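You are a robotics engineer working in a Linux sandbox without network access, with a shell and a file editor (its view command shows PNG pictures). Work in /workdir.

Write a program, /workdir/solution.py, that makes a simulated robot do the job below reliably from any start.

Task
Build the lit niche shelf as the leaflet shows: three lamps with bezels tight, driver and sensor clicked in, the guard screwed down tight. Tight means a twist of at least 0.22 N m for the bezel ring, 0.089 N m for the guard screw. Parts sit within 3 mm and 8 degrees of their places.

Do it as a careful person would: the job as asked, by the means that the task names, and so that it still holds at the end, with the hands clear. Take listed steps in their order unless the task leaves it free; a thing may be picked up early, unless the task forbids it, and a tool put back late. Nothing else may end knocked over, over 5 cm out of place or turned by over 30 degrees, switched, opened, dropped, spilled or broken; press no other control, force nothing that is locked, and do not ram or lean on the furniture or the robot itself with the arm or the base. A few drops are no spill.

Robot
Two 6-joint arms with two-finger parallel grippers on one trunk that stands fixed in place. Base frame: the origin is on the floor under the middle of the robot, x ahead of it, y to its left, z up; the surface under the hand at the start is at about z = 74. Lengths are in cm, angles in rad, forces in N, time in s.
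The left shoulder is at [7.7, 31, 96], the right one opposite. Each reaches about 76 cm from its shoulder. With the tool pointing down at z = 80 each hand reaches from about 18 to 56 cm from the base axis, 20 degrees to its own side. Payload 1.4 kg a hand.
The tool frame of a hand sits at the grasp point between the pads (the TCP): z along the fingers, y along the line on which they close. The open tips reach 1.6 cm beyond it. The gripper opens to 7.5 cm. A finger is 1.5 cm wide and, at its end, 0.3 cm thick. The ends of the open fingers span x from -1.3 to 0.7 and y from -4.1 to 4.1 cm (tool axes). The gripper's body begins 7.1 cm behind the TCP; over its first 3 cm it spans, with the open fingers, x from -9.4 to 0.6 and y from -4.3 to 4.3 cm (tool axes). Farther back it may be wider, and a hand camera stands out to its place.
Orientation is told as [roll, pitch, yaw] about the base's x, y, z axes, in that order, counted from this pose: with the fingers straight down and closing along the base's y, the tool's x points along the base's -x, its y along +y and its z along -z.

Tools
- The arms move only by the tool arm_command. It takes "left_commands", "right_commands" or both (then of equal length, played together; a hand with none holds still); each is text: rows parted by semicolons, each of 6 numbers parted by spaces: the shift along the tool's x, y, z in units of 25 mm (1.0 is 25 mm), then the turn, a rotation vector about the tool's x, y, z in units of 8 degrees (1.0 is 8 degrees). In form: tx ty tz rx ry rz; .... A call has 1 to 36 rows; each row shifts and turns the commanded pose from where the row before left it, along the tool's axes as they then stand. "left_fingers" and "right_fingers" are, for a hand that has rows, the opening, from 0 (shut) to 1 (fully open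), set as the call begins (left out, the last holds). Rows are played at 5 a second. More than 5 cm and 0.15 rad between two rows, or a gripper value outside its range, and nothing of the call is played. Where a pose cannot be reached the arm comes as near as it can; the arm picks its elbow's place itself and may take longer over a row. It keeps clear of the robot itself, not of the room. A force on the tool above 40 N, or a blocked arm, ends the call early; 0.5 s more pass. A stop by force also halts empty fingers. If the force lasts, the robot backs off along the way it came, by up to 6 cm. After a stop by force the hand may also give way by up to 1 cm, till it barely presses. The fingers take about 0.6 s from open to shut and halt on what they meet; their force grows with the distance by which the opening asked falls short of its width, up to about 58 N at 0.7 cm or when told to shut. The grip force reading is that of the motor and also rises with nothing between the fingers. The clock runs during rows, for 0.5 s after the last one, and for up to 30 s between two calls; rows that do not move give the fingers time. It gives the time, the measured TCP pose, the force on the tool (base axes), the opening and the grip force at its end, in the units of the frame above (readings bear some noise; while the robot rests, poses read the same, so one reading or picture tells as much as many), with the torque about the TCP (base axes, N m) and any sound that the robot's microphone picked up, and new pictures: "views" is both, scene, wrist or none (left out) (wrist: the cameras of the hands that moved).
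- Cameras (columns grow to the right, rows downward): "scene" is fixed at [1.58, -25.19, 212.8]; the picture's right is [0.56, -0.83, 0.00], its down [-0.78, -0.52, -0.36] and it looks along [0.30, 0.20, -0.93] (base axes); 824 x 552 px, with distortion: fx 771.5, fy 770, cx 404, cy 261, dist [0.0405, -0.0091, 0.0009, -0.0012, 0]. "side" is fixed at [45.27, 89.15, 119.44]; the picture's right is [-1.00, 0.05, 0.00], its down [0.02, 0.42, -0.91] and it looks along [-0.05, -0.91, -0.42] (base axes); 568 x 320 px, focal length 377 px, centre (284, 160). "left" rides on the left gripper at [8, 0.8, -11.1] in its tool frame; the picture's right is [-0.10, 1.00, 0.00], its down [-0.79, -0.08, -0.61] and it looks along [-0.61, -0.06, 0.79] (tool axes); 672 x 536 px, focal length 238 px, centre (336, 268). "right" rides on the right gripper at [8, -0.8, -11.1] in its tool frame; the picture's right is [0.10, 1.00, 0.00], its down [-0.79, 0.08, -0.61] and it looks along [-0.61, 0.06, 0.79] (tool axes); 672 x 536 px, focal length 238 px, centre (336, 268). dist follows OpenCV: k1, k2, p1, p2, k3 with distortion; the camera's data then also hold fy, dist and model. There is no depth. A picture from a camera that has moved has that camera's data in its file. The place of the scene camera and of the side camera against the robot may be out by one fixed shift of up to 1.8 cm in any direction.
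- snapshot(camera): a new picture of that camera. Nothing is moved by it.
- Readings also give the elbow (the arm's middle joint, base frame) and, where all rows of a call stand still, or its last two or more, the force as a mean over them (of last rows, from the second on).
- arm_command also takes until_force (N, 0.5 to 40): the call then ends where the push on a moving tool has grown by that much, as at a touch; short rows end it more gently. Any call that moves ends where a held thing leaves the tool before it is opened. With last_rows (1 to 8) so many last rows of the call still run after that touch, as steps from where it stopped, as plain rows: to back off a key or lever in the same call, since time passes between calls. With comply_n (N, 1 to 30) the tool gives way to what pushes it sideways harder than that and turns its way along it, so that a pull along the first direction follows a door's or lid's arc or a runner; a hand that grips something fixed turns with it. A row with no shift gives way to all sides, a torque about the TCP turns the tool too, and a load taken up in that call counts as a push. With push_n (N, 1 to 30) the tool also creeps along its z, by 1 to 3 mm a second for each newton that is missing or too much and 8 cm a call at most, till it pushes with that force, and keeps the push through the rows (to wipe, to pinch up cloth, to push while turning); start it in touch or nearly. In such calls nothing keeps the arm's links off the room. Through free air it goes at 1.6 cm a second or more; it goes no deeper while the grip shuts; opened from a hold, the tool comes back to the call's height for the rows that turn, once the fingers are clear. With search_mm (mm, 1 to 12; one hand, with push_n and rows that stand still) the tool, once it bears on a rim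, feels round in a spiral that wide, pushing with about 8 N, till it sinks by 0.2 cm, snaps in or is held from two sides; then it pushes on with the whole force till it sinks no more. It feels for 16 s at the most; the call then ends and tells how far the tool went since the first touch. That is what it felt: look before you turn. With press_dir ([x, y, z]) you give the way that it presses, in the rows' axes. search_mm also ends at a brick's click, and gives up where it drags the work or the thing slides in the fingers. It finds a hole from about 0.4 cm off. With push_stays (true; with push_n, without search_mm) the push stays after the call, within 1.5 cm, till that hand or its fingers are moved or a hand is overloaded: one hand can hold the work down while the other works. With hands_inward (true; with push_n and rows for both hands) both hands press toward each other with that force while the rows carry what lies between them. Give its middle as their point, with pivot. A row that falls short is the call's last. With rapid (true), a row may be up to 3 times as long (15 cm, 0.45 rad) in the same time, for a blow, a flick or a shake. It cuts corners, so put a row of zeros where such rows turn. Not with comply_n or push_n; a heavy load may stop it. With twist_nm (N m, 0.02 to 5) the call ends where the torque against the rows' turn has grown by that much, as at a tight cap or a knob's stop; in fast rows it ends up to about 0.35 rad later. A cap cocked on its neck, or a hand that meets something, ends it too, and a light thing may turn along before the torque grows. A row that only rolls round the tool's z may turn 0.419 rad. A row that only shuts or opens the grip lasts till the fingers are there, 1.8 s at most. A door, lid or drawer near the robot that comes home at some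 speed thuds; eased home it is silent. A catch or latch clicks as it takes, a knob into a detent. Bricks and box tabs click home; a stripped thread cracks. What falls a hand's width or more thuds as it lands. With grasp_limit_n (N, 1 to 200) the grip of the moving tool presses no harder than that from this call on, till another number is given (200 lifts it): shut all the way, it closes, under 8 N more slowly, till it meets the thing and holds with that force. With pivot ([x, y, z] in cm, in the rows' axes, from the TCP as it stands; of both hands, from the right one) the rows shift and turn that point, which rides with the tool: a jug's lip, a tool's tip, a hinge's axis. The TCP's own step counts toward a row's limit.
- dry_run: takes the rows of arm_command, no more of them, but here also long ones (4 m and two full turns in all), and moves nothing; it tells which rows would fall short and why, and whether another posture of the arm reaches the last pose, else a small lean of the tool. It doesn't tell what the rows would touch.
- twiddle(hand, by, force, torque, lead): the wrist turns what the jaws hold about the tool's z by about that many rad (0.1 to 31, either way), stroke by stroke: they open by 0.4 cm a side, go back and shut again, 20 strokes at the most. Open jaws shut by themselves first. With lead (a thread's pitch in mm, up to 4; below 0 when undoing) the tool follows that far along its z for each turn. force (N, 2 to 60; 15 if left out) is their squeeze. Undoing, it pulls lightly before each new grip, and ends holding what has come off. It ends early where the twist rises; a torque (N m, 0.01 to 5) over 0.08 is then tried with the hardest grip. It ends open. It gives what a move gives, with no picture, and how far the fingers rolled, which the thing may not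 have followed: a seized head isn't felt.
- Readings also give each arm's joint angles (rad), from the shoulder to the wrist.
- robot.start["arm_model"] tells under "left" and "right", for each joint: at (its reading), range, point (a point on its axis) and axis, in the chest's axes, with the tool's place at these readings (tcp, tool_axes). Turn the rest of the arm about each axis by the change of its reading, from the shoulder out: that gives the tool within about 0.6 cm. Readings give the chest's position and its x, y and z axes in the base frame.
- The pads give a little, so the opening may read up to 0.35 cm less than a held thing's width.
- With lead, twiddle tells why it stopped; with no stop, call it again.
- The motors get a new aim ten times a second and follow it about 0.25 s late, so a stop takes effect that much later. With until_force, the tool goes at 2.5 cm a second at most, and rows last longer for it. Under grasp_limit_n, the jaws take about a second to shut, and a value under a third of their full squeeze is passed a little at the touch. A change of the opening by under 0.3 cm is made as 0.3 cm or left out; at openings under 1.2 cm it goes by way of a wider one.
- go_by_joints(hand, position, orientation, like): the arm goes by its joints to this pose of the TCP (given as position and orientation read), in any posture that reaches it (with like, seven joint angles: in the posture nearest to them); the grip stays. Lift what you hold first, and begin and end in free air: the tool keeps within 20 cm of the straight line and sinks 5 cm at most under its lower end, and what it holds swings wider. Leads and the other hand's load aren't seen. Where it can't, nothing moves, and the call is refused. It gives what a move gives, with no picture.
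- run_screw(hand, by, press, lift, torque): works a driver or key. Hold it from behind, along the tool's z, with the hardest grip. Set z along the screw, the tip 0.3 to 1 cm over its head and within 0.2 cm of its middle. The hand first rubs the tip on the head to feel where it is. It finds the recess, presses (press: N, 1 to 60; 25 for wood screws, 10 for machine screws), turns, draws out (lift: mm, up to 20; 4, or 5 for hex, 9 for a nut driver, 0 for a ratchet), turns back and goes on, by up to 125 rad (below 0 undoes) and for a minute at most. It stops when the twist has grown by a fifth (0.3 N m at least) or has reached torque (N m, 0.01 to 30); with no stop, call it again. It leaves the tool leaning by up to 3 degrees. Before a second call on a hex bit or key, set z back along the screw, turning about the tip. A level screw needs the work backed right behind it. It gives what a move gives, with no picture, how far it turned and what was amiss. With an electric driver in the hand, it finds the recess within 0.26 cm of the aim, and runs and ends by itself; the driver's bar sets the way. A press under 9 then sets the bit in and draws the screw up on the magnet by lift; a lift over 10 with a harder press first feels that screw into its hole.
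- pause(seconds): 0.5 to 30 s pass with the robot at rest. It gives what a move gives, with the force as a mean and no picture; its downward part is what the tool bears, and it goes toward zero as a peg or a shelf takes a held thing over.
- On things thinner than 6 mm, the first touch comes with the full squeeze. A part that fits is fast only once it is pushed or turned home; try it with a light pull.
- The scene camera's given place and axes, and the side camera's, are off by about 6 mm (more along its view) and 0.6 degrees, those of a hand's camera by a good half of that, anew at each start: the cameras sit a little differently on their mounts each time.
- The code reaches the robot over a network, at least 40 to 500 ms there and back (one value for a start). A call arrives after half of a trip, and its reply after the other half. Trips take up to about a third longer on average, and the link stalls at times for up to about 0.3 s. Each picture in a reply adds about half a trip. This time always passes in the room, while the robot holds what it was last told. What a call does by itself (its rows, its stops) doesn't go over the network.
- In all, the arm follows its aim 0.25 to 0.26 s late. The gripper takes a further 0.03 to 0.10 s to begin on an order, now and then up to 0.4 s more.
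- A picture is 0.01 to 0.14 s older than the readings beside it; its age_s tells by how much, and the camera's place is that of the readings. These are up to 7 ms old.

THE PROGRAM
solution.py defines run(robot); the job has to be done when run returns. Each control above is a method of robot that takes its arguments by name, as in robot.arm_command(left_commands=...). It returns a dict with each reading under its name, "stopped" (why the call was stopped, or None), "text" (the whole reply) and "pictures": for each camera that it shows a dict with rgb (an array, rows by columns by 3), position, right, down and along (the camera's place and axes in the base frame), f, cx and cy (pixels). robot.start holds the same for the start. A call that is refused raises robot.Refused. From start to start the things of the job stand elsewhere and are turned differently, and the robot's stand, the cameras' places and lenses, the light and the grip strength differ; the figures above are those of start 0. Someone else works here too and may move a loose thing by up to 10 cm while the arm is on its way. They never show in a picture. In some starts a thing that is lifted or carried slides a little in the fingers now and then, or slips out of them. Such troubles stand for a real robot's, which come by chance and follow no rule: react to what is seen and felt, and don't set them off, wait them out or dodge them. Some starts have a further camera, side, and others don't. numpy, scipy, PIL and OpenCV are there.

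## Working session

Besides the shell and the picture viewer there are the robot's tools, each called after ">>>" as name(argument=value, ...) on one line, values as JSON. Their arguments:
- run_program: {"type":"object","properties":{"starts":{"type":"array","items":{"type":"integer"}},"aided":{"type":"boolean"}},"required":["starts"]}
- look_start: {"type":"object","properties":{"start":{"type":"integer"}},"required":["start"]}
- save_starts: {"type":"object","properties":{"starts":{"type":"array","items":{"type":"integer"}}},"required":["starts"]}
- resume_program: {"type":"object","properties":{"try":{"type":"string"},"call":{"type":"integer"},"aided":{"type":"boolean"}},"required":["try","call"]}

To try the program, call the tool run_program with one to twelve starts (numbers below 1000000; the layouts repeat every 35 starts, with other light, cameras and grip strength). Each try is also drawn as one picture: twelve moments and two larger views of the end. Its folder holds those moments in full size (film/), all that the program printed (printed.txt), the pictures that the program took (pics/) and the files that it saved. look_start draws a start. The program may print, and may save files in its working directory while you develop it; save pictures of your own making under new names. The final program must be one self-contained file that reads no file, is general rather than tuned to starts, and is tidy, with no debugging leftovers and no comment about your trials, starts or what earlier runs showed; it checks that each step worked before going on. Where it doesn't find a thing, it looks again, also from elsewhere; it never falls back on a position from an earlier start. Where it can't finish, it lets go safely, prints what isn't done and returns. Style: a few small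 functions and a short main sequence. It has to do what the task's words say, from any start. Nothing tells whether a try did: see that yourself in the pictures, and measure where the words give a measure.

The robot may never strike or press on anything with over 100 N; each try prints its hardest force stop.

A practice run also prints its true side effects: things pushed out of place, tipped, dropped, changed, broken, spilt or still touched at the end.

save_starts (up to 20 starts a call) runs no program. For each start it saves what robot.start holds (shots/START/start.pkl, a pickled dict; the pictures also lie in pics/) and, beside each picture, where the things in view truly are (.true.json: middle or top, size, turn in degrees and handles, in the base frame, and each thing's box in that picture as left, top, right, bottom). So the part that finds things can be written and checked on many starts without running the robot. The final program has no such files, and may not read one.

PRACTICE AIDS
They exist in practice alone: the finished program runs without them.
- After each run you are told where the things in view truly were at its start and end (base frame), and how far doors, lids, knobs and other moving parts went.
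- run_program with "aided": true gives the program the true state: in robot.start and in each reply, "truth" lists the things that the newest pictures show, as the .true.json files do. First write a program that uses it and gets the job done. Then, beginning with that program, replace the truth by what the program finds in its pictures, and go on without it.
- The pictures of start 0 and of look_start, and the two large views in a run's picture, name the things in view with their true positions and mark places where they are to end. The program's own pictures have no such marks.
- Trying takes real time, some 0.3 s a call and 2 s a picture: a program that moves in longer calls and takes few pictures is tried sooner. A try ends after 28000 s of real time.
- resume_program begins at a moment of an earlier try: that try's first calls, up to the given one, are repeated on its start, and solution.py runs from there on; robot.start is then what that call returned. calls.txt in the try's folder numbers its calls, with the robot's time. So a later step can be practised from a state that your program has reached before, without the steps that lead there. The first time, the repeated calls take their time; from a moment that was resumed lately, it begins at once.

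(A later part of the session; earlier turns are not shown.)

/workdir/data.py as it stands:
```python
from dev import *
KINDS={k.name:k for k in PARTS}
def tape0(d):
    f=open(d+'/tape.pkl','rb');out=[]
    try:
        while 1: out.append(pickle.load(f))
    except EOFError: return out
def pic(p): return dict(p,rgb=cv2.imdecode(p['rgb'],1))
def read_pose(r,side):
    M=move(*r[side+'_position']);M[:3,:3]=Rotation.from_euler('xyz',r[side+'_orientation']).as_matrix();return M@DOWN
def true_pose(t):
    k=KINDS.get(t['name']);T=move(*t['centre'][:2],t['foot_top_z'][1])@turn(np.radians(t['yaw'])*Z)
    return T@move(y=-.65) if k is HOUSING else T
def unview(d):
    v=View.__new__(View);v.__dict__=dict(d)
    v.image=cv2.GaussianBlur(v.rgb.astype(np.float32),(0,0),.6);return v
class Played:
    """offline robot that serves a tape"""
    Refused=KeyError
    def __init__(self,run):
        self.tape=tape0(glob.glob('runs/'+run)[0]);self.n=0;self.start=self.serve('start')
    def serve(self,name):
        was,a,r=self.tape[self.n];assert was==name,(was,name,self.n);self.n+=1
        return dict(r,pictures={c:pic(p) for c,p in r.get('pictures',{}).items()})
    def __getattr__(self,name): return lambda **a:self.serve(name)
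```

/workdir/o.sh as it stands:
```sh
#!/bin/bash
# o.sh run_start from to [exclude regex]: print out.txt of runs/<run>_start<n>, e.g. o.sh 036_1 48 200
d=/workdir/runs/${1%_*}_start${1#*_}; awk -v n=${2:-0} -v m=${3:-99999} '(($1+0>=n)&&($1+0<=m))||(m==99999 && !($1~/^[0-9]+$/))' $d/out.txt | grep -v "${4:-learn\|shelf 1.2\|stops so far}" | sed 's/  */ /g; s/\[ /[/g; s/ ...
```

```bash
cd /workdir; ./o.sh 052_141 200 300 | cut -c1-200 | head -120
```

```text
 200 track light module 0.85 [0.1 -0.1 -0.2] tilt 0.0
 200 check light module [-0.2 0.1 0.] -1.5115488375703023 [-0.1 0.1 0.5]
 200 ## module2 OK 71
 200 ===== diffuser0 at 518 23:06:00 cpu 48
 205 examine diffuser left [62.2 28.1 74.6] 0.91 [0.1 -0.1 0.3] tilt 0.0
 205 plan diffuser [62.3 28. 75.5] tilt 0.0 left direct 4.1 best 4.1 take 2.2 hand tilt 18.0 None
 207 track diffuser 1.0 [0.2 -0. 0.1] tilt 0.0
 208 rehearse [0.7 1.3 1.7 -0.1 -0.2 -0.1]
 209 rehearse [-1.1 0.8 -1.8 -0.1 -0.2 -0.]
 210 track diffuser 1.0 [-0. -0.1 -0.1] tilt 0.0
 211 lowered [0.1 0.6 1.4 0. 0.1 0.]
 213 shut 4.75 31.0
 216 load False 0.77 34 [-0.7 -0. -0.4 -0.1 -0. -0.]
 217 rehearse [-0.3 -0.5 0.6 -0.1 0.1 -0.]
 218 load True 0.57 29 [5.3 1.2 7.5 -1.5 -0.2 -0.5]
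 219 off seat [-1.1 -2.3 4.1] [-0.5 -0.4 0.1]
 221 load False 0.58 29 [-0.5 0. -0.6 0.1 0.1 0.]
 221 off seat [-4. -4.7 1.7] [-1.3 -0.6 -0.3]
 225 track diffuser 0.64 [-0.5 -0.5 1.2] tilt 0.0
 225 check diffuser [-2.8 -3. 0.] 12.492339362149494 [0.1 0. -0.]
 225 TROUBLE the diffuser does not sit right
 231 scene shelf 0.7842639593908629
 234 examine diffuser left [27.1 13.8 78.7] 0.72 [-1. 0.6 1.9] tilt 30.0
 234 plan diffuser [25.9 14.6 81.1] tilt 30.0 left direct inf best 4.7 take 0.3 hand tilt 12.0 (array([30. , 53.2, 75.2]), np.float64(0.0))
 236 track diffuser 0.69 [0. 1. -0.2] tilt 27.0
 237 rehearse [-0.3 -0.8 0.7 -0.3 0.1 -0.1]
 238 track diffuser 0.67 [-0.1 0.2 -0.2] tilt 21.0
 239 lowered [0.4 -0.6 1.3 -0.3 -0.1 0.1]
 240 shut 0.0 19.0
 240 TROUBLE the fingers did not get the diffuser
 246 scene shelf 0.7766497461928934
 249 examine diffuser left [25.9 15.7 80.2] 0.88 [0.9 0. 0.6] tilt 29.0
 249 plan diffuser [26.6 15.8 81.3] tilt 29.0 left direct inf best 4.8 take 0.4 hand tilt 12.0 (array([30. , 53.2, 75.2]), np.float64(0.0))
 251 track diffuser 0.69 [-0.9 -0.5 -0.3] tilt 27.0
 252 rehearse [1.3 -0.4 1.1 -0.3 -0.1 -0.]
 253 rehearse [0.8 -0.3 0.3 -0.1 -0.3 0.]
 254 track diffuser 0.72 [-0.3 -0. -0.2] tilt 21.0
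 255 lowered [-0.2 -0.3 0.8 0. -0.1 0.3]
 256 shut 0.0 0.1
 256 TROUBLE the fingers did not get the diffuser
 262 scene shelf 0.7791878172588832
 265 examine diffuser left [25.6 15.2 80.2] 0.78 [0.6 0. 0.6] tilt 27.0
 265 plan diffuser [25.9 15.3 81.3] tilt 27.0 left direct inf best 5.1 take 1.0 hand tilt 22.0 (array([30. , 53.2, 75.2]), np.float64(0.0))
 267 track diffuser 0.58 [-0.9 -0.7 -0.6] tilt 26.0
 268 rehearse [-0.8 -0.1 0.7 -0.3 -0.2 -0.1]
 269 track diffuser 0.52 [-0.5 -0.1 -0.3] tilt 22.0
 269 TROUBLE the diffuser is not where it was
 275 scene shelf 0.7791878172588832
 278 examine diffuser left [25.3 14.6 80.2] 0.69 [0.5 0. 0.6] tilt 28.0
 280 examine diffuser left [44.9 36.1 75.5] 0.98 [0.4 -0.1 0.4] tilt 0.0
 283 track light module 0.23 [0.1 -0.5 0.7] tilt 18.0
 283 ## diffuser0 OK 206
 283 ===== module0 at 724 23:09:40 cpu 73
 288 examine light module left [27.4 14.1 77.7] 0.31 [-2.2 2.4 -0.7] tilt 50.0
 292 examine light module right [34. -24.7 76.1] 0.68 [0.1 -0.3 0.9] tilt 91.0
 294 examine light module right [34.2 -17. 76.1] 0.42 [1.1 0.8 -1.3] tilt 30.0
 296 examine light module right [34.2 -20.7 76.1] 0.28 [-0.7 -0.4 -1.1] tilt 37.0
 298 examine light module right [82.5 -22.1 75.2] 0.44 [1.9 -2.6 0.2] tilt 3.0
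 300 examine light module right [76.8 -23.6 75.2] 0.56 [-2.1 1.3 -1.3] tilt 30.0
```

```bash
cd /workdir; cat src/i_skills.py | head -420
```

```text
# ---------------------------------------------------------------- finding, taking and putting down

def side_by_side(arm, T, width, apart=7.0):
    """Pictures from left and right of a pose of the tool. As the hand doesn't turn, they tell heights well."""
    for side in (-apart / 2, apart / 2):
        arm.travel(arm.within_reach(move(*side * T[:3, 1] * [1, 1, 0]) @ T, 0.2, calm=True), width=width)
        yield arm.look()


def examine_screw(rig, arm, guess, place):
    """A screw near this guess as two pictures show it, with its score."""
    sights, point = [], guess.middle
    for view in side_by_side(arm, place, OPEN, 4 if rig.surface(point) == SHELF_TOP else 7):
        sights.append((view.eye, spot_screw(rig, view, np.r_[point[:2], rig.surface(point)], 1.4 if sights else 3.0)))
        score, T = max(sights[-1][1], key=lambda match: match[0])
        trace("picture", "examine", arm, view, Part(SCREW, T))
        point = Part(SCREW, T).middle
        if score < 0.3:
            return score, Part(SCREW, T)
    scores = np.mean([[score for score, _ in matches] for _, matches in sights], 0)
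    part = Part(SCREW, None)
    for eye, matches in sights:
        part.pose = matches[np.argmax(scores)][1]
        agreed = settle(rig, part, eye)
    return scores.max() - 0.25 * (not agreed), part


def examine_part(rig, arm, guess, place):
    """A part near this guess as one picture shows it, with its score."""
    arm.travel(place, width=OPEN)
    kind, view, foot = guess.kind, arm.look(), np.r_[guess.middle[:2], rig.surface(guess.middle)]
    fit = search_part(view, kind, kind.resting(move(), foot) if kind is SENSOR or guess.upset else guess.pose)
    score, part = fit.share - 0.2 * (kind is DIFFUSER and not plain_face(view, fit.pose)), Part(kind, fit.pose)
    if kind is MODULE and score < 0.71:
        score, part.pose = max((score, part.pose), spot_upset_module(view, foot), key=lambda each: each[0])
    if kind is SENSOR:
        match, T = spot_sensor(view, foot)
        if match > (0.72 if score < 0.66 else 0.9):
            score, part.pose = match, T
        settle(rig, part, view.eye)
    trace("picture", "examine", arm, view, part)
    return score, part


def vantage(rig, kind, point, swing=0.0):
    """An arm and a pose from which its camera sees a point well; for a screw on the shelf, from straight above."""
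    if kind is SCREW and rig.surface(point) == SHELF_TOP:
        places, ground = np.array([hand_at([*point[:2], SHELF_TOP + 6.2], yaw, -0.57) for yaw in span(PI, PI / 12)]), Ground(rig)
        cost = np.array([costs(arm, ground, places, OPEN) for arm in rig.arms])
        if np.isfinite(cost.min()):
            return rig.use(rig.arms[np.argmin(cost.min(1))]), places[np.argmin(cost.min(0))]
    arm = rig.use(rig.nearest(point))
    return arm, arm.viewpoint(point, swing)


def examine(rig, guess):
    """Have a close look at a place where a part may be; gives by how much its score is enough, and the part."""
    kind = guess.kind
    arm, place = vantage(rig, kind, guess.middle, (0, 0.5, -0.5)[rig.troubles % 3])
    score, part = (examine_screw if kind is SCREW else examine_part)(rig, arm, guess, place)
    trace("examine", kind.name, arm.side, guess.middle, round(score, 2), part.middle - guess.middle, "tilt", np.degrees(tilt_of(part.pose)).round())
    done = any(other.kind is kind and norm(other.middle - part.middle) < max(1.5, kind.radius + 0.5) for other in rig.on_shelf())
    others = [other for other in rig.likely() + rig.on_shelf() if other.kind not in (SCREW, SHELF)]
    in_cup = not part.lies and norm((part.middle - carry(rig.trays[1], SENSOR_CUP))[:2]) < 2.5
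    mistaken = kind is SCREW and (in_cup or any(other.distance(part.middle) < 0.2 for other in others))
    return score - (0.4 if kind is SCREW else 0.71) - (done or mistaken), part


def find(rig, kind):
    """A loose part of a kind, seen from close by. The first guesses have the more credit, those missed before the less."""
    def shunned(part):
        in_the_way = kind is not SCREW and any(other.distance(part.middle) == 0 for other in on_shelf)
        return -1 if in_the_way else rig.missed(part)

    def blank(guess):
        return guess in rig.loose and any(other.kind is kind and same(guess, other, False) for other in rig.blanks)

    seen, on_shelf = [], [part for part in rig.strays[:4] if rig.surface(part.middle) == SHELF_TOP]
    for closely in (False, True)[:2 - rig.late]:
        rig.survey(closely)
        guesses = [part for part in rig.strays[:4] + rig.loose if part.kind is kind]
        for rank, guess in enumerate(sorted(guesses, key=lambda part: (shunned(part) // 3, blank(part)))):
            score, part = examine(rig, guess)
            rig.blanks += [guess] * int(score < -0.12 and guess in rig.loose)
            seen.append((score - 0.1 * (rank > 3 or closely) - 0.05 * (max(shunned(part), 0) // 2), part))
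            if seen[-1][0] > 0:
                break
        score, part = max(seen, key=lambda each: each[0], default=(-1, None))
        if score > -0.1:
            rig.strays = [other for other in rig.strays if other.distance(part.middle) > 5]
            return part
        half_hidden = [guess for guess in guesses if rig.surface(guess.middle - 1.5 * X) > rig.surface(guess.middle + 1.5 * X)]
        if any(open_corner(rig, guess) for guess in half_hidden):
            return find(rig, kind)
    raise Trouble(f"no loose {kind.name} is in sight")


def follow(rig, arm, part, view, reach):
    """Correct the pose of a part by this picture."""
    trace("picture", "high" if reach > 1 else "hover", arm, view, part)
    part.pose = rig.sight_shelf(arm, view) if part.kind is SHELF else track(rig, view, part, reach)
    if part.kind.lying:
        settle(rig, part, view.eye)


def approach(rig, arm, part, grasp):
    """Bring the open fingers just over a part, looking at it on the way."""
    kind, part.sightings = part.kind, []
    high = raised(part.pose @ grasp, part.depth + 4 + 7 * kind.lying * max(-(part.pose @ grasp)[2, 0], 0) / 1.4)
    if kind.lying:
        for view in side_by_side(arm, high, opening(kind)):
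            follow(rig, arm, part, view, 1.4)
        arm.travel(raised(part.pose @ grasp, 3))
    else:
        arm.travel(arm.within_reach(high), width=opening(kind))
        follow(rig, arm, part, arm.look(), 1.4)
    arm.rehearse(raised(part.pose @ grasp, part.depth + 0.7), within=0.1, tries=2)
    if kind is not SHELF and not kind.lying:
        follow(rig, arm, part, arm.look(), 0.6)


def touch_down(arm, part, grasp):
    """Lower the open fingers on what a screw lies on. That height tells where on the line of sight the screw is."""
    sight = part.pose[:3, 3] - np.mean([eye for eye, _ in part.sightings], 0)
    for _ in range(5):
        arm.lower(raised(part.pose @ grasp, -0.65), 1.5)
        rise = carry(arm.pose, hand_points(arm.width))[:, 2].min() - carry(part.pose, SCREW.outline())[:, 2].min()
        shift = sight * rise / sight[2]
        part.pose = move(*shift) @ part.pose
        trace("touch", 10 * shift, 10 * (arm.pose - part.pose @ grasp)[:3, 3])
        miss = (arm.pose - part.pose @ grasp)[:2, 3]
        if norm(miss) < 0.22 and rise > -0.35:
            return
        arm.bias[:2] -= 0.7 * np.clip(miss + shift[:2], -0.4, 0.4)
        if abs(part.middle[2] - TABLE - 2) > 3:
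            break
    raise Trouble("the fingers met something beside the guard screw")


def reach_down(arm, part, grasp):
    """Lower the open fingers round a part that stands free."""
    goal = part.pose @ grasp
    miss = arm.lower(goal, part.depth + 0.7)
    trace("lowered", miss * [10, 10, 10, 57, 57, 57])
    if miss[2] > 0.2:
        arm.send([arm.aim_at(raised(goal, -min(miss[2], 0.5)))], rest=1)
    if (arm.pose - goal)[2, 3] > 0.5:
        raise Trouble(f"the fingers met something beside the {part.kind.name}")


def pick(rig, arm, part, grasp):
    """Take a part; gives whether it sits in the fingers as planned."""
    kind, grazing = part.kind, part.kind is SCREW and part.pose[2, 2] < 0.9
    rig.misses.append(part.pose @ grasp)
    rig.strays = [part] * (kind is not SHELF) + rig.strays
    approach(rig, rig.use(arm), part, grasp)
    (touch_down if grazing else reach_down)(arm, part, grasp)
    held = move(*carry(inv(arm.pose), (part.pose @ grasp)[:3, 3]) * [1, 0, 1]) @ inv(grasp)
    arm.shut(45 if kind in (SCREW, SHELF) else 30)
    trace("shut", arm.width, arm.squeeze)
    firm = abs(arm.width - kind.width) < 0.2 + 0.02 * kind.width
    if not firm and not (kind is SCREW and arm.width > 0.25):
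        raise Trouble(f"the fingers did not get the {kind.name}")
    arm.load, arm.weight, arm.origin = Part(kind, held), kind.weight, arm.pose
    rig.strays = [other for other in rig.strays if other is not part]
    rig.misses.pop()
    on_head = kind is SCREW and not grazing and part.pose[2, 3] < rig.surface(part.middle) + 1.15
    return firm and not on_head


def check_hold(arm):
    if not arm.holds:
        raise Trouble(f"the {arm.load.kind.name} slipped out of the fingers")


def let_go(rig, arm):
    """Open the fingers and go up; gives the part where it should now be."""
    part = Part(arm.load.kind, arm.pose @ arm.load.pose)
    arm.load, arm.weight = None, 0.0
    rig.strays.insert(0, part)
    arm.press(0)
    arm.open(opening(part.kind))
    arm.straight(arm.within_reach(raised(arm.pose, part.depth + 2.5)), step=1.0)
    return part


def put(rig, arm, T=None):
    """Put the load down in this pose, or else at a free place nearby, if need be tilted as it is held or where it lay."""
    kind = arm.load.kind
    if T is None:
        ground, held = Ground(rig), arm.pose @ arm.load.pose
        points = ground.free_places(kind, held[:3, 3])
        proper = [T for point in points for T in rests(kind, point)]
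        anyhow = [kind.resting(turn(a * Z) @ move(*-held[:3, 3]) @ held, point) for point in points for a in span(PI, PI / 6)]
        cost = costs(arm, ground, np.reshape(proper + anyhow, (-1, 4, 4)) @ inv(arm.load.pose), opening(kind))
        cost += pin_costs(kind, lowest(kind, proper + anyhow))
        cost[len(proper):] += 10
        T = (proper + anyhow + [raised(arm.origin @ arm.load.pose, 0.3)])[np.argmin(np.r_[cost, 25])]
    arm.straight(arm.within_reach(raised(arm.pose, 2)), step=1.0)
    arm.travel(raised(T @ inv(arm.load.pose), 3))
    check_hold(arm)
    arm.lower(raised(T @ inv(arm.load.pose), -0.4), 1.0)
    let_go(rig, arm)


def shove(rig, ground, height, ways):
    """Push something of this height with the shut fingertips; gives how far they went.

    Each of the `ways` to choose from has a cost, the point on the ground where the fingers meet the thing, and a shift.
    """
    turns = np.array([hand_at(0 * Z, yaw, tilt) @ turn(roll * Z) for yaw in np.arange(24) * PI / 12
                      for tilt in (0, 0.3, 0.6, 0.8, 0.95, 1.07) for roll in np.arange(-3, 4) * PI / 6])
    tips, options = carry_all(turns, fingertips()), []
    bottom = tips[..., 2].min(1)
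    for cost, point, shift in ways:
        way, starts = shift / norm(shift), turns.copy()
        weights = np.exp(tips @ way / 0.1) * (tips[..., 2] < bottom[:, None] + 0.8 * max(height, 0.2))
        leading = (tips * weights[..., None]).sum(1) / weights.sum(1)[:, None]
        starts[:, :3, 3] = point - 0.8 * way - np.c_[leading[:, :2], bottom]
        for arm in rig.arms:
            total = cost + sum(costs(arm, ground, T, 0, 0.6) for T in (starts, move(*shift + 0.5 * Z) @ starts)) / 3
            options.append((total.min(), arm, starts[np.argmin(total)], shift + 0.8 * way))
    total, arm, start, shift = min(options, key=lambda option: option[0], default=(np.inf,) * 4)
    if np.isinf(total):
        raise Unreachable("no hand reaches far enough")
    trace("shove", arm.side, start[:3, 3], shift, total.round(1), "tilt", np.degrees(PI - tilt_of(start)).round(), "lean", np.degrees(np.arcsin(start[2, 1])).round())
    rig.use(arm).travel(arm.within_reach(raised(start, height + 2), 0.05), width=0, grasp_limit_n=12)
    arm.rehearse(raised(start, height + 0.5), within=0.2, tries=1)
    arm.lower(raised(start, -0.6), height + 1.1)
    trace("shove down", 10 * (arm.pose - raised(start, -0.6))[:3, 3])
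    way, short, beyond = shift / norm(shift), 0, 0
    for _ in range(4):      # the soft arm falls short by more, the heavier the thing is
        beyond = min(beyond + short, 4.5)
        arm.straight(move(*shift + beyond * way) @ raised(start, -0.6 - 0.12 * beyond), step=0.5, rest=1)
        short = norm(shift) - (arm.pose - start)[:3, 3] @ way
        trace("shove end", round(beyond, 1), 10 * (arm.pose - move(*shift) @ start)[:3, 3], arm.reply[arm.side + "_contact_force"])
        if short < 0.8:
            break
    arm.straight(arm.within_reach(raised(arm.pose, 3), 0.05))
    return shift - (short + 0.8) * way


def rake(rig, part, topple=False):
    """Push a part that the hands can't take well toward a better place, or push it high up so that it falls over."""
    closer = rig.missed(part) % 3   # after a miss, the fingers go closer to what stands beside it
    kind, ground, ways = part.kind, Ground(rig, part, 1.6 + 2.5 * closer), []
    outline = carry(part.pose, kind.outline())
    foot = np.r_[part.middle[:2], rig.surface(part.middle)]

    def badness(shift):
        remote = abs(norm(abs((foot + shift)[:2]) - [6, 30]) - 38)
        return max(remote, 12) + 2 * max(0, kind.radius + 2.5 - sample(ground.room, cells(foot + shift)))

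    for way in arc(0 * Z, 1, Z, 24)[:, :3]:
        behind = foot + way * ((outline - foot) @ way).min()
        for length in [2.5] if topple else [2, 4, 6]:
            swept = outline + np.arange(0.5, length + 0.6, 0.5)[:, None, None] * way
            uphill = (ground.under(swept).max(1) > max(foot[2] + 0.4, ground.under(outline).max())).any()
            gain = badness(0 * way) - badness(length * way)
            if (gain > 0.7 or topple) and not uphill and carry(inv(rig.edge), swept)[..., 0].min() > 2:
                ways += [(length - 3 * gain + 3 * abs(aside), behind + aside * np.cross(way, Z) + 1.5 * topple * Z, length * way)
                         for aside in ([-0.25, 0, 0.25] if closer else [0])]
    rig.misses.append(part.pose)
    top = max(outline[:, 2].max() - foot[2] - topple, 0.3)
    try:
        shift = shove(rig, ground, top, ways)
    except Unreachable:  # with no finger behind it, it may yet come along with a finger on its top
        shift = shove(rig, ground, 0.2, [(cost, foot + top * Z + 0.8 * shift / norm(shift), shift) for cost, _, shift in ways])
    rig.strays[:0] = [Part(kind, move(*share * shift) @ part.pose) for share in (0.8, 0.2)]


def open_corner(rig, part):
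    """If a screw lies in the corner between the table and a tray, push that tray aside; gives whether it did."""
    for n, tray in enumerate(rig.trays):
        at = carry(inv(tray), part.middle)
        axis = np.argmax(abs(at[:2]) - TRAY)
        side = n, axis, at[axis] > 0
        if part.kind is SCREW and at[2] < 0.1 and abs(abs(at[axis]) - TRAY[axis]) < 1.5 and side not in rig.corners:
            out, along = np.sign(at[axis]) * np.eye(3)[axis], np.eye(3)[1 - axis]
            ways = [(abs(x) / 5, carry(tray, (TRAY[axis] + 0.4) * out + x * along - 0.8 * Z), -2.6 * tray[:3, :3] @ out)
                    for x in span(10, 1) if 3 < abs(x - at[1 - axis]) < 7]
            rig.corners.append(side)
            with suppress(Unreachable):
                rig.trays[n] = move(*0.8 * shove(rig, Ground(rig, part), 0.9, ways)) @ tray
                rig.strays.insert(0, part)
                return True
    return False


def sweep_tab(rig, seat):
    """Brush a screw that has fallen over beside its hole off the guard's tab, toward the lamps."""
    point = carry(rig.shelf, POCKET + [0.94, 0, 0] * (seat[:3, 3] - POCKET) + [0, 1.2, 0.9])
    shift = shove(rig, Ground(rig), 0.5, [(0, point, -4.4 * rig.shelf[:3, 1])])
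    rig.strays.insert(0, Part(SCREW, move(*point + shift)))


# ---------------------------------------------------------------- fitting

def sight(rig, arm, seat):
    """Look at the load and the shelf; gives the pose of the tool at which the load would be in its seat."""
    view = arm.look()
    check_hold(arm)
    trace("picture", "sight", arm, view, Part(arm.load.kind, arm.pose @ arm.load.pose))
    arm.load.pose = track_load(view, arm.pose, arm.load)
    return rig.sight_shelf(arm, view) @ seat @ inv(arm.load.pose)


def off_seat(arm, goal):
    """How far the load is over its seat, its shift beside it, and how far it leans."""
    here, there = arm.pose @ arm.load.pose, goal @ arm.load.pose
    trace("off seat", (here - there)[:3, 3] * 10, step_of(inv(there) @ here)[3:] * 57)
    return (here - there)[2, 3], (here - there)[:3, 3] * [1, 1, 0], norm(step_of(inv(there) @ here)[3:5])


def wiggle(arm, goal, radius, twist):
    """Slide the load round in a spiral while it bears on the rim; a diffuser lightly, as it is apt to tip."""
    part, t = raised(goal, 0.45 * (arm.load.kind is DIFFUSER)) @ arm.load.pose, np.arange(1, 25) / 24
    path = [move(*radius * min(k + 0.3, 1) * np.array([np.cos(6 * PI * k), np.sin(6 * PI * k), 0]))
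            @ part @ turn(twist * np.sin(10 * PI * k) * Z) @ inv(arm.load.pose) for k in t]
    arm.send([arm.aim_at(T) for T in path + [goal]], rest=1)


def bring(rig, arm, seat):
    """Carry the load over a seat; gives the seat, turned as is best for the hand and as high as the load stays at first."""
    kind = arm.load.kind
    seats = likes(kind, raised(seat, kind.short))
    seat = seats[np.argmin(fitting_costs(rig, arm, Ground(rig), rig.shelf @ seats @ inv(arm.load.pose), kind))]
    arm.straight(arm.within_reach(raised(arm.pose, 2)), step=1.0)
    arm.travel(raised(rig.shelf @ seat @ inv(arm.load.pose), kind.entry - kind.short + 1.5))
    return seat


NUDGES = 0.13 * np.array([[0, 0], [0, 0], [1, 0], [-1, 0], [0, 1], [0, -1]])
# Heights over a seat: where a part is brought to, where it counts as held up, and below which it is in.
HEIGHTS = {MODULE: (0.35, 0.5, 0.6), BEZEL: (-0.25, 0.08, 0.11)}


def insert(rig, arm, seat):
    """Bring the load down into its seat. A module falls the last bit, as it may jam under a push."""
    kind, goal = arm.load.kind, sight(rig, arm, seat)
    rim, planned, drift = kind.entry - kind.short, arm.pose, 0 * Z
    down_to, held_up, snug = HEIGHTS.get(kind, (-0.25, 0.2, 0.3))
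    for k, nudge in enumerate(NUDGES @ goal[:3, :2].T):
        if norm(step_of(inv(planned) @ goal)[3:5]) > 0.33:
            raise Trouble(f"the {kind.name} has tipped in the fingers")
        arm.rehearse(raised(goal, rim + 0.5))
        goal, held = sight(rig, arm, seat), arm.load.pose
        aim = move(*nudge - drift) @ raised(goal, down_to)
        arm.lower(aim, rim + 0.3 - down_to)
        if off_seat(arm, goal)[0] > held_up:
            wiggle(arm, aim, 0.3, 0.03 * bool(kind.ways))
        goal = sight(rig, arm, seat)
        height, aside, lean = off_seat(arm, goal)
        if kind is DIFFUSER and norm((arm.load.pose - held)[:3, 3]) > 0.45:
            raise Trouble("the diffuser has moved in the fingers")
        centred = k > 0 and height < min(rim - 0.5, 0.7) and norm(aside) < 0.7 * snug
        if centred or (height < snug + 0.09 * (k > 0) and lean < 0.07):
            return
        if height > rim + 0.6 and k > 0:
            rig.strays.insert(0, Part(kind, rig.shelf @ seat))
            raise Trouble(f"something lies in the seat of the {kind.name}")
        drift = np.clip(drift + 0.5 * (aside - nudge), -0.2, 0.2)
    raise Trouble(f"the {kind.name} does not go in")


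def straighten_screw(rig, arm, seat, aim, aside):
    """Bring the head of a screw over its tip, which should be in the hole; gives whether it got there."""
    for _ in range(3):
        if norm(aside) > 0.11:
            aim = move(*-1.3 * aside) @ aim
            arm.send([arm.aim_at(aim, 1.5)], rest=2)
            aside = off_seat(arm, sight(rig, arm, seat))[1]
    return norm(aside) < 0.13


def insert_screw(rig, arm, seat):
    """Tap the screw on the guard's tab, then where the hole should be, till it sinks deeper than on the tab."""
    goal, on_tab, drift = sight(rig, arm, seat), [], 0 * Z
    ways = np.array([np.cross(goal[:3, 1], Z), goal[:3, 1] * [1, 1, 0]])
    for k, nudge in enumerate(np.array([[0, 0.45], *NUDGES, [0, -0.45], [0, 0], [0.26, 0], [-0.26, 0]]) @ ways):
        arm.rehearse(raised(move(*nudge - drift) @ goal, 0.9), tries=2)
        aim = raised(move(*nudge - drift) @ sight(rig, arm, seat), -0.5)
        arm.lower(aim, 1.4)
        goal = sight(rig, arm, seat)
        height, aside, _ = off_seat(arm, goal)
        drop = np.median(on_tab) - height if on_tab else np.nan
        sunk = drop > (0.19 if k < 7 else 0.13) and height < 0.5 if on_tab else norm(aside) < 0.1
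        if sunk and norm(aside) < 0.3 and straighten_screw(rig, arm, seat, aim, aside):
            return
        if norm(aside) > 0.3 or drop < 0.11:
            on_tab.append(height)
        if norm(nudge) < 0.4:
            drift = np.clip(drift + 0.6 * (aside - nudge), -0.3, 0.3)
    raise Trouble("the guard screw does not go in")


def check_seat(rig, arm, kind, seat, over=0.0):
    """See that a part sits in its seat, or this far over it."""
    view = arm.look()
    want = rig.sight_shelf(arm, view, Part(kind, rig.shelf @ raised(seat, over))) @ raised(seat, over)
    view.pose = arm.pose @ arm.mount
    trace("picture", "check", arm, view, Part(kind, want))
    T = track(rig, view, Part(kind, want), 0.6)
    shift, turned = on_level(view, T[:3, 3], want[2, 3]) - want[:3, 3], step_of(inv(want) @ T)[3:]
    trace("check", kind.name, shift * 10, (T - want)[2, 3] * 10, turned * 57)
    most_turn = {SENSOR: 0.3, DRIVER: 0.06, GUARD: 0.06}.get(kind, 0.12)
    uncovered = kind is DIFFUSER and not plain_face(view, T)
    if norm(shift) > (0.2 if kind in (SCREW, MODULE) else 0.3) or norm(turned) > most_turn or uncovered:
        raise Trouble(f"the {kind.name} does not sit right")


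def click_in(rig, part):
    """Press a part home with the shut fingers."""
    kind, seat, offset = part.kind, part.pose, 3.0 * X * (part.kind is DRIVER)
    point = carry(rig.shelf @ raised(seat, kind.short), offset)
    arm = rig.use(rig.nearest(point))
    way = point[:2] - arm.shoulder
    hand = hand_at(1.55 * Z, np.arctan2(way[1], way[0]))
```

```bash
cd /workdir; ./o.sh 052_151 295 440 | cut -c1-170 | head -120; rm -f v/a.png; python3 pv.py 052_start141 '0218,0221,0225,0234,0249,0283' 3 420 110
```

```text
 295 shut 4.75 26.2
 298 load True 0.67 28 [-5. -0. 1.5 -0.6 0. 0.3]
 299 rehearse [0.5 0.2 2.4 -0.2 0. -0.3]
 300 rehearse [0.6 -0.4 1. -0.2 0. -0.]
 301 rehearse [-1.2 -1. -0.3 -0.1 0.1 0.2]
 302 load False 0.71 30 [0.1 -0.1 -0. 0.1 0.1 -0.1]
 303 off seat [0.5 -1.4 5.2] [-0.1 -0.7 0.]
 305 load False 0.81 35 [0.2 -0.1 -0.1 0.1 0. -0.1]
 305 off seat [1. -0.8 -2.4] [0.3 -0.7 0.]
 309 track diffuser 0.89 [-0.1 -0.2 -0.1] tilt 0.0
 309 check diffuser [-2.8 -1.9 0.] -1.1850761422843448 [-0.1 0.1 0.]
 309 TROUBLE the diffuser does not sit right
 315 scene shelf 0.6864864864864865
 318 examine diffuser left [42.1 9.9 78.4] 0.84 [-0.3 -0.1 0.2] tilt 0.0
 321 track diffuser 0.86 [-0.1 -0.2 -0.] tilt 0.0
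 321 check diffuser [-1.6 -1.6 0.] -0.443159948076044 [0. -0.2 0.]
 321 ## diffuser2 OK 106
 321 ===== ring0 at 915 23:14:53 cpu 79
 326 examine bezel ring right [40.9 -21.2 76.] 0.99 [0.4 0.1 0.] tilt 0.0
 326 plan bezel ring [41.4 -21.1 77.2] tilt 0.0 right direct 0.1 best 0.1 take 0.0 hand tilt 0.0 None
 328 track bezel ring 1.0 [-0. -0. 0.] tilt 0.0
 329 rehearse [-0.4 0.8 0.9 -0. -0.4 0.5]
 330 track bezel ring 0.91 [-0. 0.2 -0.] tilt 0.0
 331 lowered [0.6 -0.8 1.7 -0. -0.3 0.1]
 333 shut 5.6 27.5
 336 load False 0.95 69 [-1. -0. 0.1 0.3 0.5 0.]
 337 rehearse [-0.6 -0.3 0.8 0.2 -0.2 0.3]
 338 rehearse [-0.4 -0.8 -1.4 -0.1 0. 0.3]
 339 rehearse [-0.1 -0.9 0.4 -0.2 -0. -0.3]
 340 load False 0.9 66 [-0. 0. -0. 0.1 0.2 0.]
 341 off seat [0.1 1.4 3.3] [0.3 -0.2 -0.3]
 343 load False 0.92 67 [0.5 0. 0.3 0.3 1.7 0.1]
 343 off seat [0. 1.7 4.] [1. 1. -0.2]
 344 rehearse [-0.3 -0.7 -1.3 -0.4 0.1 -0.2]
 345 rehearse [0.3 1.2 1.4 0.3 -0.1 0.2]
 346 rehearse [0.5 1. 0.7 0.2 -0.2 0.]
 347 load False 0.92 67 [-0.1 0. -0. -0.1 0.9 0.1]
 348 off seat [0.9 0. 3.2] [0.3 -0.2 -0.1]
 350 load False 0.88 66 [0.3 -0. 0.1 -0.3 1.1 0.1]
 350 off seat [-0. 1.5 3.5] [0.9 0.3 0.2]
 351 rehearse [-0.2 -1. 0.4 0. 0.2 -0.2]
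 352 rehearse [0.6 0.3 0.4 -0.2 -0.3 0.1]
 353 load False 0.89 67 [-0. -0. -0.1 -0.2 0.4 0.]
 354 off seat [-0.5 0.8 2.1] [0.1 -0.2 0.3]
 356 load False 0.89 67 [0.1 0. -0.2 0. -0.1 -0.]
 356 off seat [-0.5 1.1 2.8] [-0.4 -0.2 0.3]
 357 rehearse [-1.6 -0.5 -2.7 -0.3 0.4 0.2]
 358 rehearse [-1. -0.4 -0.7 -0.2 0. -0.1]
 359 rehearse [0.6 0.1 -0.6 0. 0. 0.1]
 360 load False 0.87 65 [0.1 -0. -0.1 0. -0. -0.]
 361 off seat [0.2 0.5 15.] [0.8 -0.2 0.2]
 363 load True 0.85 63 [-0.1 0.1 -0.5 0.5 -6.9 -0.1]
 363 off seat [-0.8 3. 15.6] [-5.1 -3.2 0.4]
 364 rehearse [2. 1.5 1.8 -0.1 -0.4 -0.1]
 365 rehearse [-0.1 0.5 -0.5 0. -0.2 0.3]
 366 load False 0.91 67 [0. -0. -0.1 0.1 -0. 0.]
 367 off seat [-0.9 2. 15.] [0.9 -0. 0.]
 369 load False 0.86 64 [-0.1 0.1 -0.5 0.1 -1. -0.1]
 369 off seat [-0.9 2.6 4.7] [0.2 0. 0.]
 370 rehearse [-0.1 -1. -0.6 0. -0.1 -0.]
 371 rehearse [0.3 -0.8 0.2 -0.1 0.1 -0.1]
 372 rehearse [0. -1.1 -0.2 -0.1 -0.1 -0.1]
 373 load False 0.83 62 [0.1 -0.1 -0.1 0.2 -0.7 -0.1]
 374 off seat [-0.2 -1.9 17.1] [0.2 -0. -0.1]
 376 load False 0.81 60 [-0.1 0. -0.3 0.2 -1.1 -0.1]
 376 off seat [0.1 -2.1 18.8] [-0.3 -0.4 -0.2]
 376 TROUBLE the bezel ring does not go in
 387 scene shelf 0.6564245810055865
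 390 examine bezel ring right [42.7 -21.3 78.7] 0.87 [0.1 -0.3 0.3] tilt 0.0
 393 track diffuser 0.58 [-0.5 -0.4 -0.7] tilt 0.0
 393 check diffuser [-8.1 -6.5 0.] -7.213564713566285 [0.5 1.1 0.]
 393 ## ring0 OK 218
 393 ===== diffuser0 at 1133 23:23:50 cpu 95
 398 examine diffuser right [42.5 -9. 78.6] 0.63 [-0.2 -0.4 -1.5] tilt 0.0
 400 examine diffuser right [42.3 -23. 75.5] 0.22 [-1. 1. 3.2] tilt 0.0
 403 examine diffuser right [49.8 -22.8 75.5] 0.38 [1.3 1.5 -0.2] tilt 7.0
 405 examine diffuser right [49.1 -26.3 75.5] 0.39 [1. 0.2 1.1] tilt 12.0
 407 examine diffuser right [49.3 -31. 75.5] 0.14 [0.8 2.3 0.9] tilt 12.0
 409 examine diffuser right [81.9 -14.6 74.6] 0.56 [-2.8 3.1 1.1] tilt 14.0
 413 examine diffuser left [83.5 23.9 74.6] 0.7 [-0.3 -1.3 -0.6] tilt 13.0
 417 examine diffuser right [49.5 -44.7 74.6] 0.14 [2. 1. -1.] tilt 23.0
 417 plan diffuser [42.3 -9.3 77.7] tilt 0.0 right direct 0.1 best 0.1 take 0.0 hand tilt 0.0 None
 419 track diffuser 0.86 [-0. 0.3 -0.] tilt 0.0
 420 rehearse [1.4 -0.4 1.3 0.3 -0.2 -0.2]
 421 rehearse [0.5 0.6 0.5 -0.2 0. 0.3]
 422 track diffuser 0.52 [-0.2 0.4 0.4] tilt 0.0
 422 TROUBLE the diffuser is not where it was
 428 scene shelf 0.6513513513513514
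 431 examine diffuser right [42.2 -9. 77.] 0.58 [-0.1 -0.6 0.7] tilt 0.0
 435 examine diffuser left [83.5 23.9 74.6] 0.48 [-0.3 -1.3 0.1] tilt 17.0
 437 examine diffuser left [83. 19.4 74.6] 0.48 [0.3 2.6 -0.9] tilt 17.0
```

View /workdir/v/a.png

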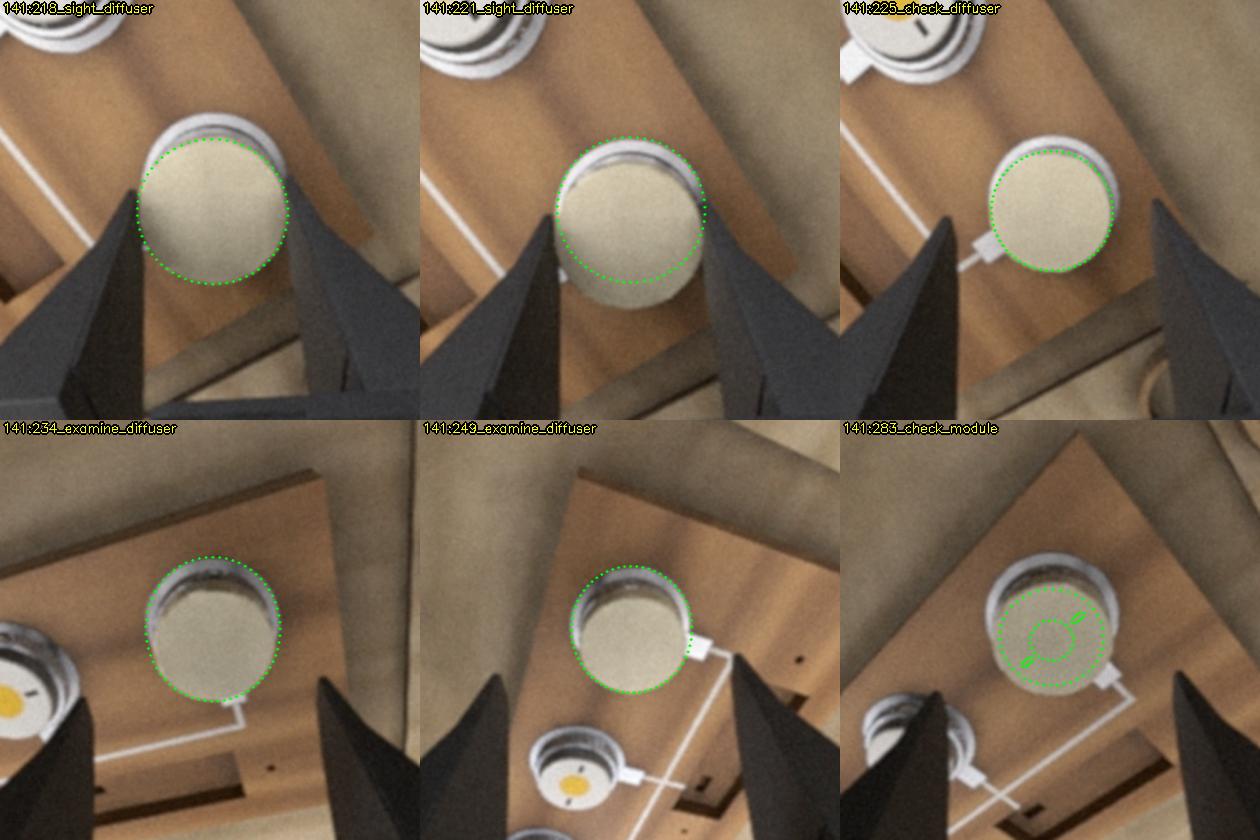

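```bash
cd /workdir; sed -n 420,620p src/i_skills.py; grep -n "def plain_face" -A22 src/g_parts.py; grep -n "def track(" -A32 src/g_parts.py
```

```text
    hand = hand_at(1.55 * Z, np.arctan2(way[1], way[0]))
    arm.travel(raised(move(*point) @ hand, 2.5), width=0, grasp_limit_n=12)
    goal = move(*carry(rig.sight_shelf(arm, arm.look()) @ raised(seat, kind.short), offset)) @ hand
    arm.rehearse(raised(goal, 0.6))
    arm.lower(raised(goal, -0.3), 0.4)
    arm.clicked = False
    for force in (8, 15, 21, 26, 30, 34, 38, 41, 44, 47, 50):
        arm.press(force, goal)
        trace("press", force, (arm.pose - goal)[:3, 3] * 10, arm.reply[arm.side + "_contact_force"], arm.clicked)
        if arm.clicked:
            break
    arm.press(0, goal)
    arm.straight(raised(goal, 3), width=OPEN)
    if not arm.clicked:
        raise Trouble(f"the {kind.name} does not click in")
    check_seat(rig, arm, kind, seat)


def longest_stroke(rig, point, yaws, push):
    """The arm that can turn the farthest over a point without a break, and the yaws of that turn."""
    poses = np.array([hand_at(point, yaw) for yaw in yaws])
    room = 0.014 * push + 0.03 * min(rig.troubles, 3)   # to push, the arm is commanded nearer to the body
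    for spare in (0.11, 0.05):
        runs = []
        for arm in sorted(rig.arms, key=lambda arm: norm(point[:2] - arm.shoulder)):
            good = np.flatnonzero((arm.margins(poses) - [0, 0, spare, spare - 0.05, 0, 0.1, room]).min(-1) > 0.04)
            runs += [(arm, yaws[run[:27]]) for run in np.split(good, np.flatnonzero(np.diff(good) > 1) + 1)]
        arm, run = max(runs, key=lambda run: len(run[1]))
        if len(run) > 8:
            return arm, run
    raise Trouble("no hand can turn there")


class Wrench:
    """A hand that turns a ring or a screw clockwise, stroke by stroke, and pushes it down meanwhile.

    Its fingertips go to `tips` in the shelf's frame.
    """

    def __init__(self, rig, part, tips, yaws, width, push):
        self.rig, self.part, self.tool, self.width, self.push = rig, part, tips + 1.55 * Z, width, push
        self.arm, self.yaws = longest_stroke(rig, carry(rig.shelf, self.tool), yaws, push)
        self.strokes, self.twists, self.shelf = 0, [], rig.shelf
        self.slack = 0.3 if part.kind is SCREW else 0.55    # how high the fingers may stay and still be round it
        rig.use(self.arm).travel(hand_at(carry(rig.shelf, self.tool + 3 * Z), np.median(self.yaws)), width=width)
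        self.centre()
        self.engage()

    def centre(self):
        """Look where the shelf is now, as it may slide."""
        covered = Part(self.part.kind, self.rig.shelf @ raised(self.part.pose, self.part.kind.short))
        view = self.arm.look()
        self.point = carry(self.rig.sight_shelf(self.arm, view, covered), self.tool)
        trace("picture", "centre", self.arm, view, covered)
        trace("centre", self.arm.side, len(self.yaws), self.point * 10, np.degrees(yaw_of(self.rig.shelf)).round(1))
        if self.part.kind is SCREW and abs(yaw_of(inv(self.shelf) @ self.rig.shelf)) > 0.15:
            raise Trouble("the shelf has turned")

    def engage(self):
        """Come down round the part."""
        start = hand_at(self.point, self.yaws[0])
        self.arm.travel(self.arm.aloft(start), width=self.width)
        self.arm.jump(self.arm.aloft(start))
        for _ in range(3):
            self.arm.rehearse(raised(start, 2.1), within=0.1, tries=2)
            if self.arm.lower(start, 2.1)[2] < self.slack:
                return
        raise Trouble(f"the fingers do not come down round the {self.part.kind.name}")

    def aims(self, yaws, push=0.0):
        return np.array([self.arm.aim_at(hand_at(self.point, yaw), push) for yaw in yaws])

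    def leave(self):
        self.arm.straight(raised(self.arm.pose, 4), step=1.0)

    def come_back(self, done):
        """Roll back with open fingers. The wrist's lean, which would stick where the grip left it, runs in from one side."""
        arm = self.arm
        for _ in range(3):
            aims = self.aims(np.r_[self.yaws[done:0:-1], self.yaws[0] - [0.06, 0.02, 0, 0]])
            aims[:, 4] -= np.linspace(0.035, 0, len(aims))
            arm.send(aims)
            miss, done = arm.pose[:2, 3] - self.point[:2], 3
            arm.bias[:2] = np.clip(arm.bias[:2] - 0.5 * miss, -0.4, 0.4)
            trace("    back", miss * 10)
            if norm(miss) < 0.25:
                return
        raise Stopped("the fingers do not come back round the part")

    def hop_back(self, done):
        """The same by way of the air, where there is no room to roll the open fingers."""
        arm, hands = self.arm, [hand_at(self.point, yaw) for yaw in self.yaws[done::-1]]
        arm.send([arm.aim_at(T) for T in [raised(hands[0], z) for z in (1, 2, 3)] + [arm.aloft(T) for T in hands]])
        arm.jump(arm.aloft(hands[-1]), arm.bias)
        miss = arm.lower(hands[-1], 2.1)
        trace("    hop", miss[:3] * 10)
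        if miss[2] > self.slack or norm(miss[:2]) > 0.3:
            raise Stopped("the fingers do not come back round the part")
        arm.bias[:3] = np.clip(arm.bias[:3] - [0.5, 0.5, 0.3] * miss[:3], -0.4, 0.4)

    @property
    def tight(self):
        """Whether a ring's twist, which bends the wrist, has twice been well over that of the free thread."""
        return self.part.kind is BEZEL and len(self.twists) > 1 and min(self.twists[-2:]) > min(np.median(self.twists), 0.15) + 0.28

    def turn(self, freely):
        """Turn with shut fingers; after `freely` rad in small steps, till the part is tight."""
        arm, fast = self.arm, self.yaws[self.yaws[0] - self.yaws <= max(freely, 0)]
        for yaws in [fast, *np.arange(fast[-1] - 0.065, self.yaws[-1] - 0.01, -0.065)[:, None]]:
            arm.send(self.aims(yaws, self.push))
            self.twists.append(STIFFNESS[5] * (arm.q - arm.aim)[5] * arm.sign)
            if self.tight:
                break
        trace("     end", round(self.yaws[0] - yaws[-1], 1), arm.width, arm.squeeze, (arm.pose[:3, 3] - self.point) * 10, "twists", np.round(100 * np.array(self.twists[-14 if len(fast) < len(self.yaws) else -1:])).astype(int))

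    def stroke(self, grip, freely=np.inf):
        """Grip, turn, let go and come back."""
        arm, kind = self.arm, self.part.kind
        arm.shut(grip)
        trace("stroke", round(self.part.turned, 1), arm.width, arm.squeeze, (arm.pose[:3, 3] - self.point) * 10)
        if abs(arm.width - kind.width) > 0.25:
            raise Trouble(f"the fingers did not get the {kind.name}")
        with suppress(Stopped):
            self.turn(freely)
        yaw, smooth = yaw_of(arm.pose @ DOWN), not arm.reply["stopped"] and norm(arm.pose[:2, 3] - self.point[:2]) < 0.6
        done = int(np.argmin(abs(wrap(self.yaws - yaw))))
        turned = (self.yaws[0] - self.yaws[done]) * (arm.width > kind.width - 0.25)
        self.part.turned, self.strokes = self.part.turned + turned, self.strokes + 1
        if self.strokes > 60:
            raise Trouble(f"the {kind.name} does not turn")
        self.start_again(yaw, done, smooth)

    def start_again(self, yaw, done, smooth):
        with suppress(Stopped):
            self.arm.send(self.aims([yaw, yaw]), width=self.width)
            if self.tight:
                return
            if smooth and self.strokes % 2 == 0:
                self.centre()
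            if smooth:
                return self.hop_back(done) if self.part.kind is SCREW else self.come_back(done)
        self.leave()
        self.centre()
        self.engage()


def tighten_bezel(rig, part):
    """Turn the ring on till it is tight. Its thread has a little over two and a half turns at the least."""
    wrench = Wrench(rig, part, carry(part.pose, -1.2 * Z), np.arange(3.4, -3.4, -0.13), 7.4, 8)
    while not wrench.tight:
        if part.turned > 27:
            raise Trouble("the bezel ring does not get tight")
        felt = wrench.twists and wrench.twists[-1] > 0.4
        wrench.stroke(26, 0 if felt else 15.5 - part.turned)
    wrench.leave()
    check_seat(rig, wrench.arm, BEZEL, part.pose)


def standing_out(wrench):
    """How far a screw's head stands over its seat, as the shut fingers feel it against the guard's top."""
    arm, rig, head = wrench.arm, wrench.rig, wrench.part.pose[:3, 3]
    top = np.r_[POCKET[:2] + 0.65 * (head - POCKET)[:2], GUARD.seats[0][2, 3]]
    yaw = np.median(wrench.yaws)
    wrench.leave()
    arm.travel(hand_at(carry(rig.shelf, head + 4 * Z), yaw), width=0, grasp_limit_n=12)
    shelf = rig.sight_shelf(arm, arm.look())
    high, level = (arm.feel(hand_at(carry(shelf, point + 1.55 * Z), yaw), over) for point, over in ((head, 1.0), (top, 0.3)))
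    trace("standing", 10 * high, 10 * level)
    arm.straight(raised(arm.pose, 2))
    wrench.engage()
    return high - level


def tighten_screw(rig, part):
    """Turn the screw down with the fingertips, and on in the hardest grip till it is tight and they slip on its head."""
    out = np.sign(part.pose[0, 3] - POCKET[0])
    facing = wrap(yaw_of(rig.shelf) + PI * (out < 0))
    wrench = Wrench(rig, part, carry(part.pose, [0.1 * out, 0, -0.5]), facing - span(1.7, 0.13), 1.35, 2)
    goal = 31
    for _ in range(4):
        while part.turned < goal:
            wrench.stroke(45)
        standing = standing_out(wrench)
        goal = part.turned + 36 * max(standing, 0)
        if abs(standing) < 0.17:
            wrench.push = 3
            while part.turned < goal + 9.5:
                wrench.stroke(HARDEST)
            return wrench.leave()
    raise Trouble("the guard screw does not go down")
51:def plain_face(view, T):
52-    """Whether the picture shows one tint all over the top of a diffuser in this pose."""
53-    pixels = view.project(carry(T, np.vstack([arc(0 * Z, radius, Z, 16)[:, :3] for radius in (0.1, 0.6, 1.2, 1.9)])))
54-    red, _, blue = np.log(sample(view.image, pixels)[sample(view.free, pixels) > 0.9] + 8).T
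55-    return len(red) > 0 and np.ptp(blue - red) < 0.22
56-
57-
58-def spot_upset_module(view, foot):
59-    """Score and pose of the best fit of a module that lies on its face or stands on its rim near a point of a surface."""
60-    starts = []
61-    for R in [turn(PI * Y)] + MODULE.on_side(24, PI / 2):
62-        poses = shifted(MODULE.resting(R, foot), span(2.6, 0.2), span(2.6, 0.2))
63-        scores = edge_scores(view, module_edges(carry(inv(poses[len(poses) // 2]), view.eye))[::2], poses, 2.0)
64-        starts.append((scores.max(), poses[np.argmax(scores)]))
65-    fits = [Fit(view, module_edges, T, [0.5, 0.5, 0.05, 0.02, 0.02, 0.15], (4, 3, 2, 2), axes=move(), scale=0.02)
66-            for _, T in sorted(starts, key=lambda each: -each[0])[:8]]
67-    return max(((fit.share * module_marks(view, fit.pose), fit.pose) for fit in fits), key=lambda each: each[0])
68-
69-
70-def search_part(view, kind, near, reach=2.0):
71-    """The best fit of a part within reach of a pose."""
72-    near, starts = move(*near[:3, 3]) @ turn(yaw_of(near) * Z), []
73-    for R in usual_turns(kind):
247:def track(rig, view, part, reach):
248-    """The pose of a part that should lie within reach of where it was."""
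249-    kind = part.kind
250-    if kind is SCREW:
251-        score, T = match_head(view, part.pose, reach)
252-        if score < 0.55 or part.pose[2, 2] < 0.9:
253-            score, T = match_screw(view, metal(rig, view, part.middle), across(view, part.pose, reach, 0.04))
254-        good = score > 0.25
255-    elif kind is SENSOR and part.lies:
256-        score, T = track_sensor(view, part.pose, reach, span(0.24, 0.06))
257-        good = score > 0.6
258-    else:
259-        fit = refit(view, kind, best_of(view, kind, across(view, part.pose, reach, 0.1)))
260-        score, T, good = fit.share, fit.pose, fit.share > 0.55
261-    trace("track", kind.name, round(score, 2), (T - part.pose)[:3, 3], "tilt", np.degrees(tilt_of(T)).round())
262-    if not good:
263-        raise Trouble(f"the {kind.name} is not where it was")
264-    return T
265-
266-
267-def track_load(view, hand, load):
268-    """How a part sits in the fingers, between which it may have slid or tipped."""
269-    kind, pads, before = load.kind, move(z=1.3), hand @ load.pose
270-    if kind is SCREW:
271-        score, T = match_head(view, before, 0.6)
272-        trace("load", round(score, 2), (inv(hand) @ T - load.pose)[:3, 3] * 10)
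273-        if score < 0.3:
274-            raise Trouble("the guard screw has moved in the fingers")
275-        return inv(hand) @ T
276-    axes, twist, scale = move(), 0.1 if kind.ways and not any(kind.half) else 0.02, 0.05 if kind.lying else 0.006
277-    axes[:3, :3] = np.c_[np.cross(hand[:3, 1], before[:3, 2]), hand[:3, 1], before[:3, 2]]
278-    tips = kind is not DIFFUSER     # its plain rim doesn't tell its tilt
279-    moved = best_of(view, kind, [hand @ move(x, 0, z) @ pads @ turn(a * Y) @ inv(pads) @ load.pose
```

```bash
cd /workdir; ls -d tries/*052*141* */052_start141 2>/dev/null; D=$(ls -d */052_start141); ls $D | head -20; grep -n -i "diffuser" $D/*.txt | grep -v "track\|examine\|plan\|check\|TROUBLE\|====\|##" | head -12 | cut -c1-260; rm -f v/a.png; python3 pv.py 052_start151 '0305,0309,0321,0336,0340,0343,0347,0350,0356,0360,0366,0373' 4 340 120
```

```text
runs/052_start141
calls.txt
film
film.png
out.txt
p0022_high_shelf.pkl
p0053_examine_housing.pkl
p0055_high_housing.pkl
p0058_hover_housing.pkl
p0064_sight_housing.pkl
p0066_sight_housing.pkl
p0068_sight_housing.pkl
p0072_check_housing.pkl
p0077_examine_housing.pkl
p0079_high_housing.pkl
p0081_hover_housing.pkl
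p0088_sight_housing.pkl
p0090_sight_housing.pkl
p0092_sight_housing.pkl
p0096_check_housing.pkl
p0101_examine_housing.pkl
runs/052_start141/printed.txt:1:Trouble: the diffuser does not sit right
runs/052_start141/printed.txt:2:Trouble: the fingers did not get the diffuser
runs/052_start141/printed.txt:3:Trouble: the fingers did not get the diffuser
runs/052_start141/printed.txt:4:Trouble: the diffuser is not where it was
```

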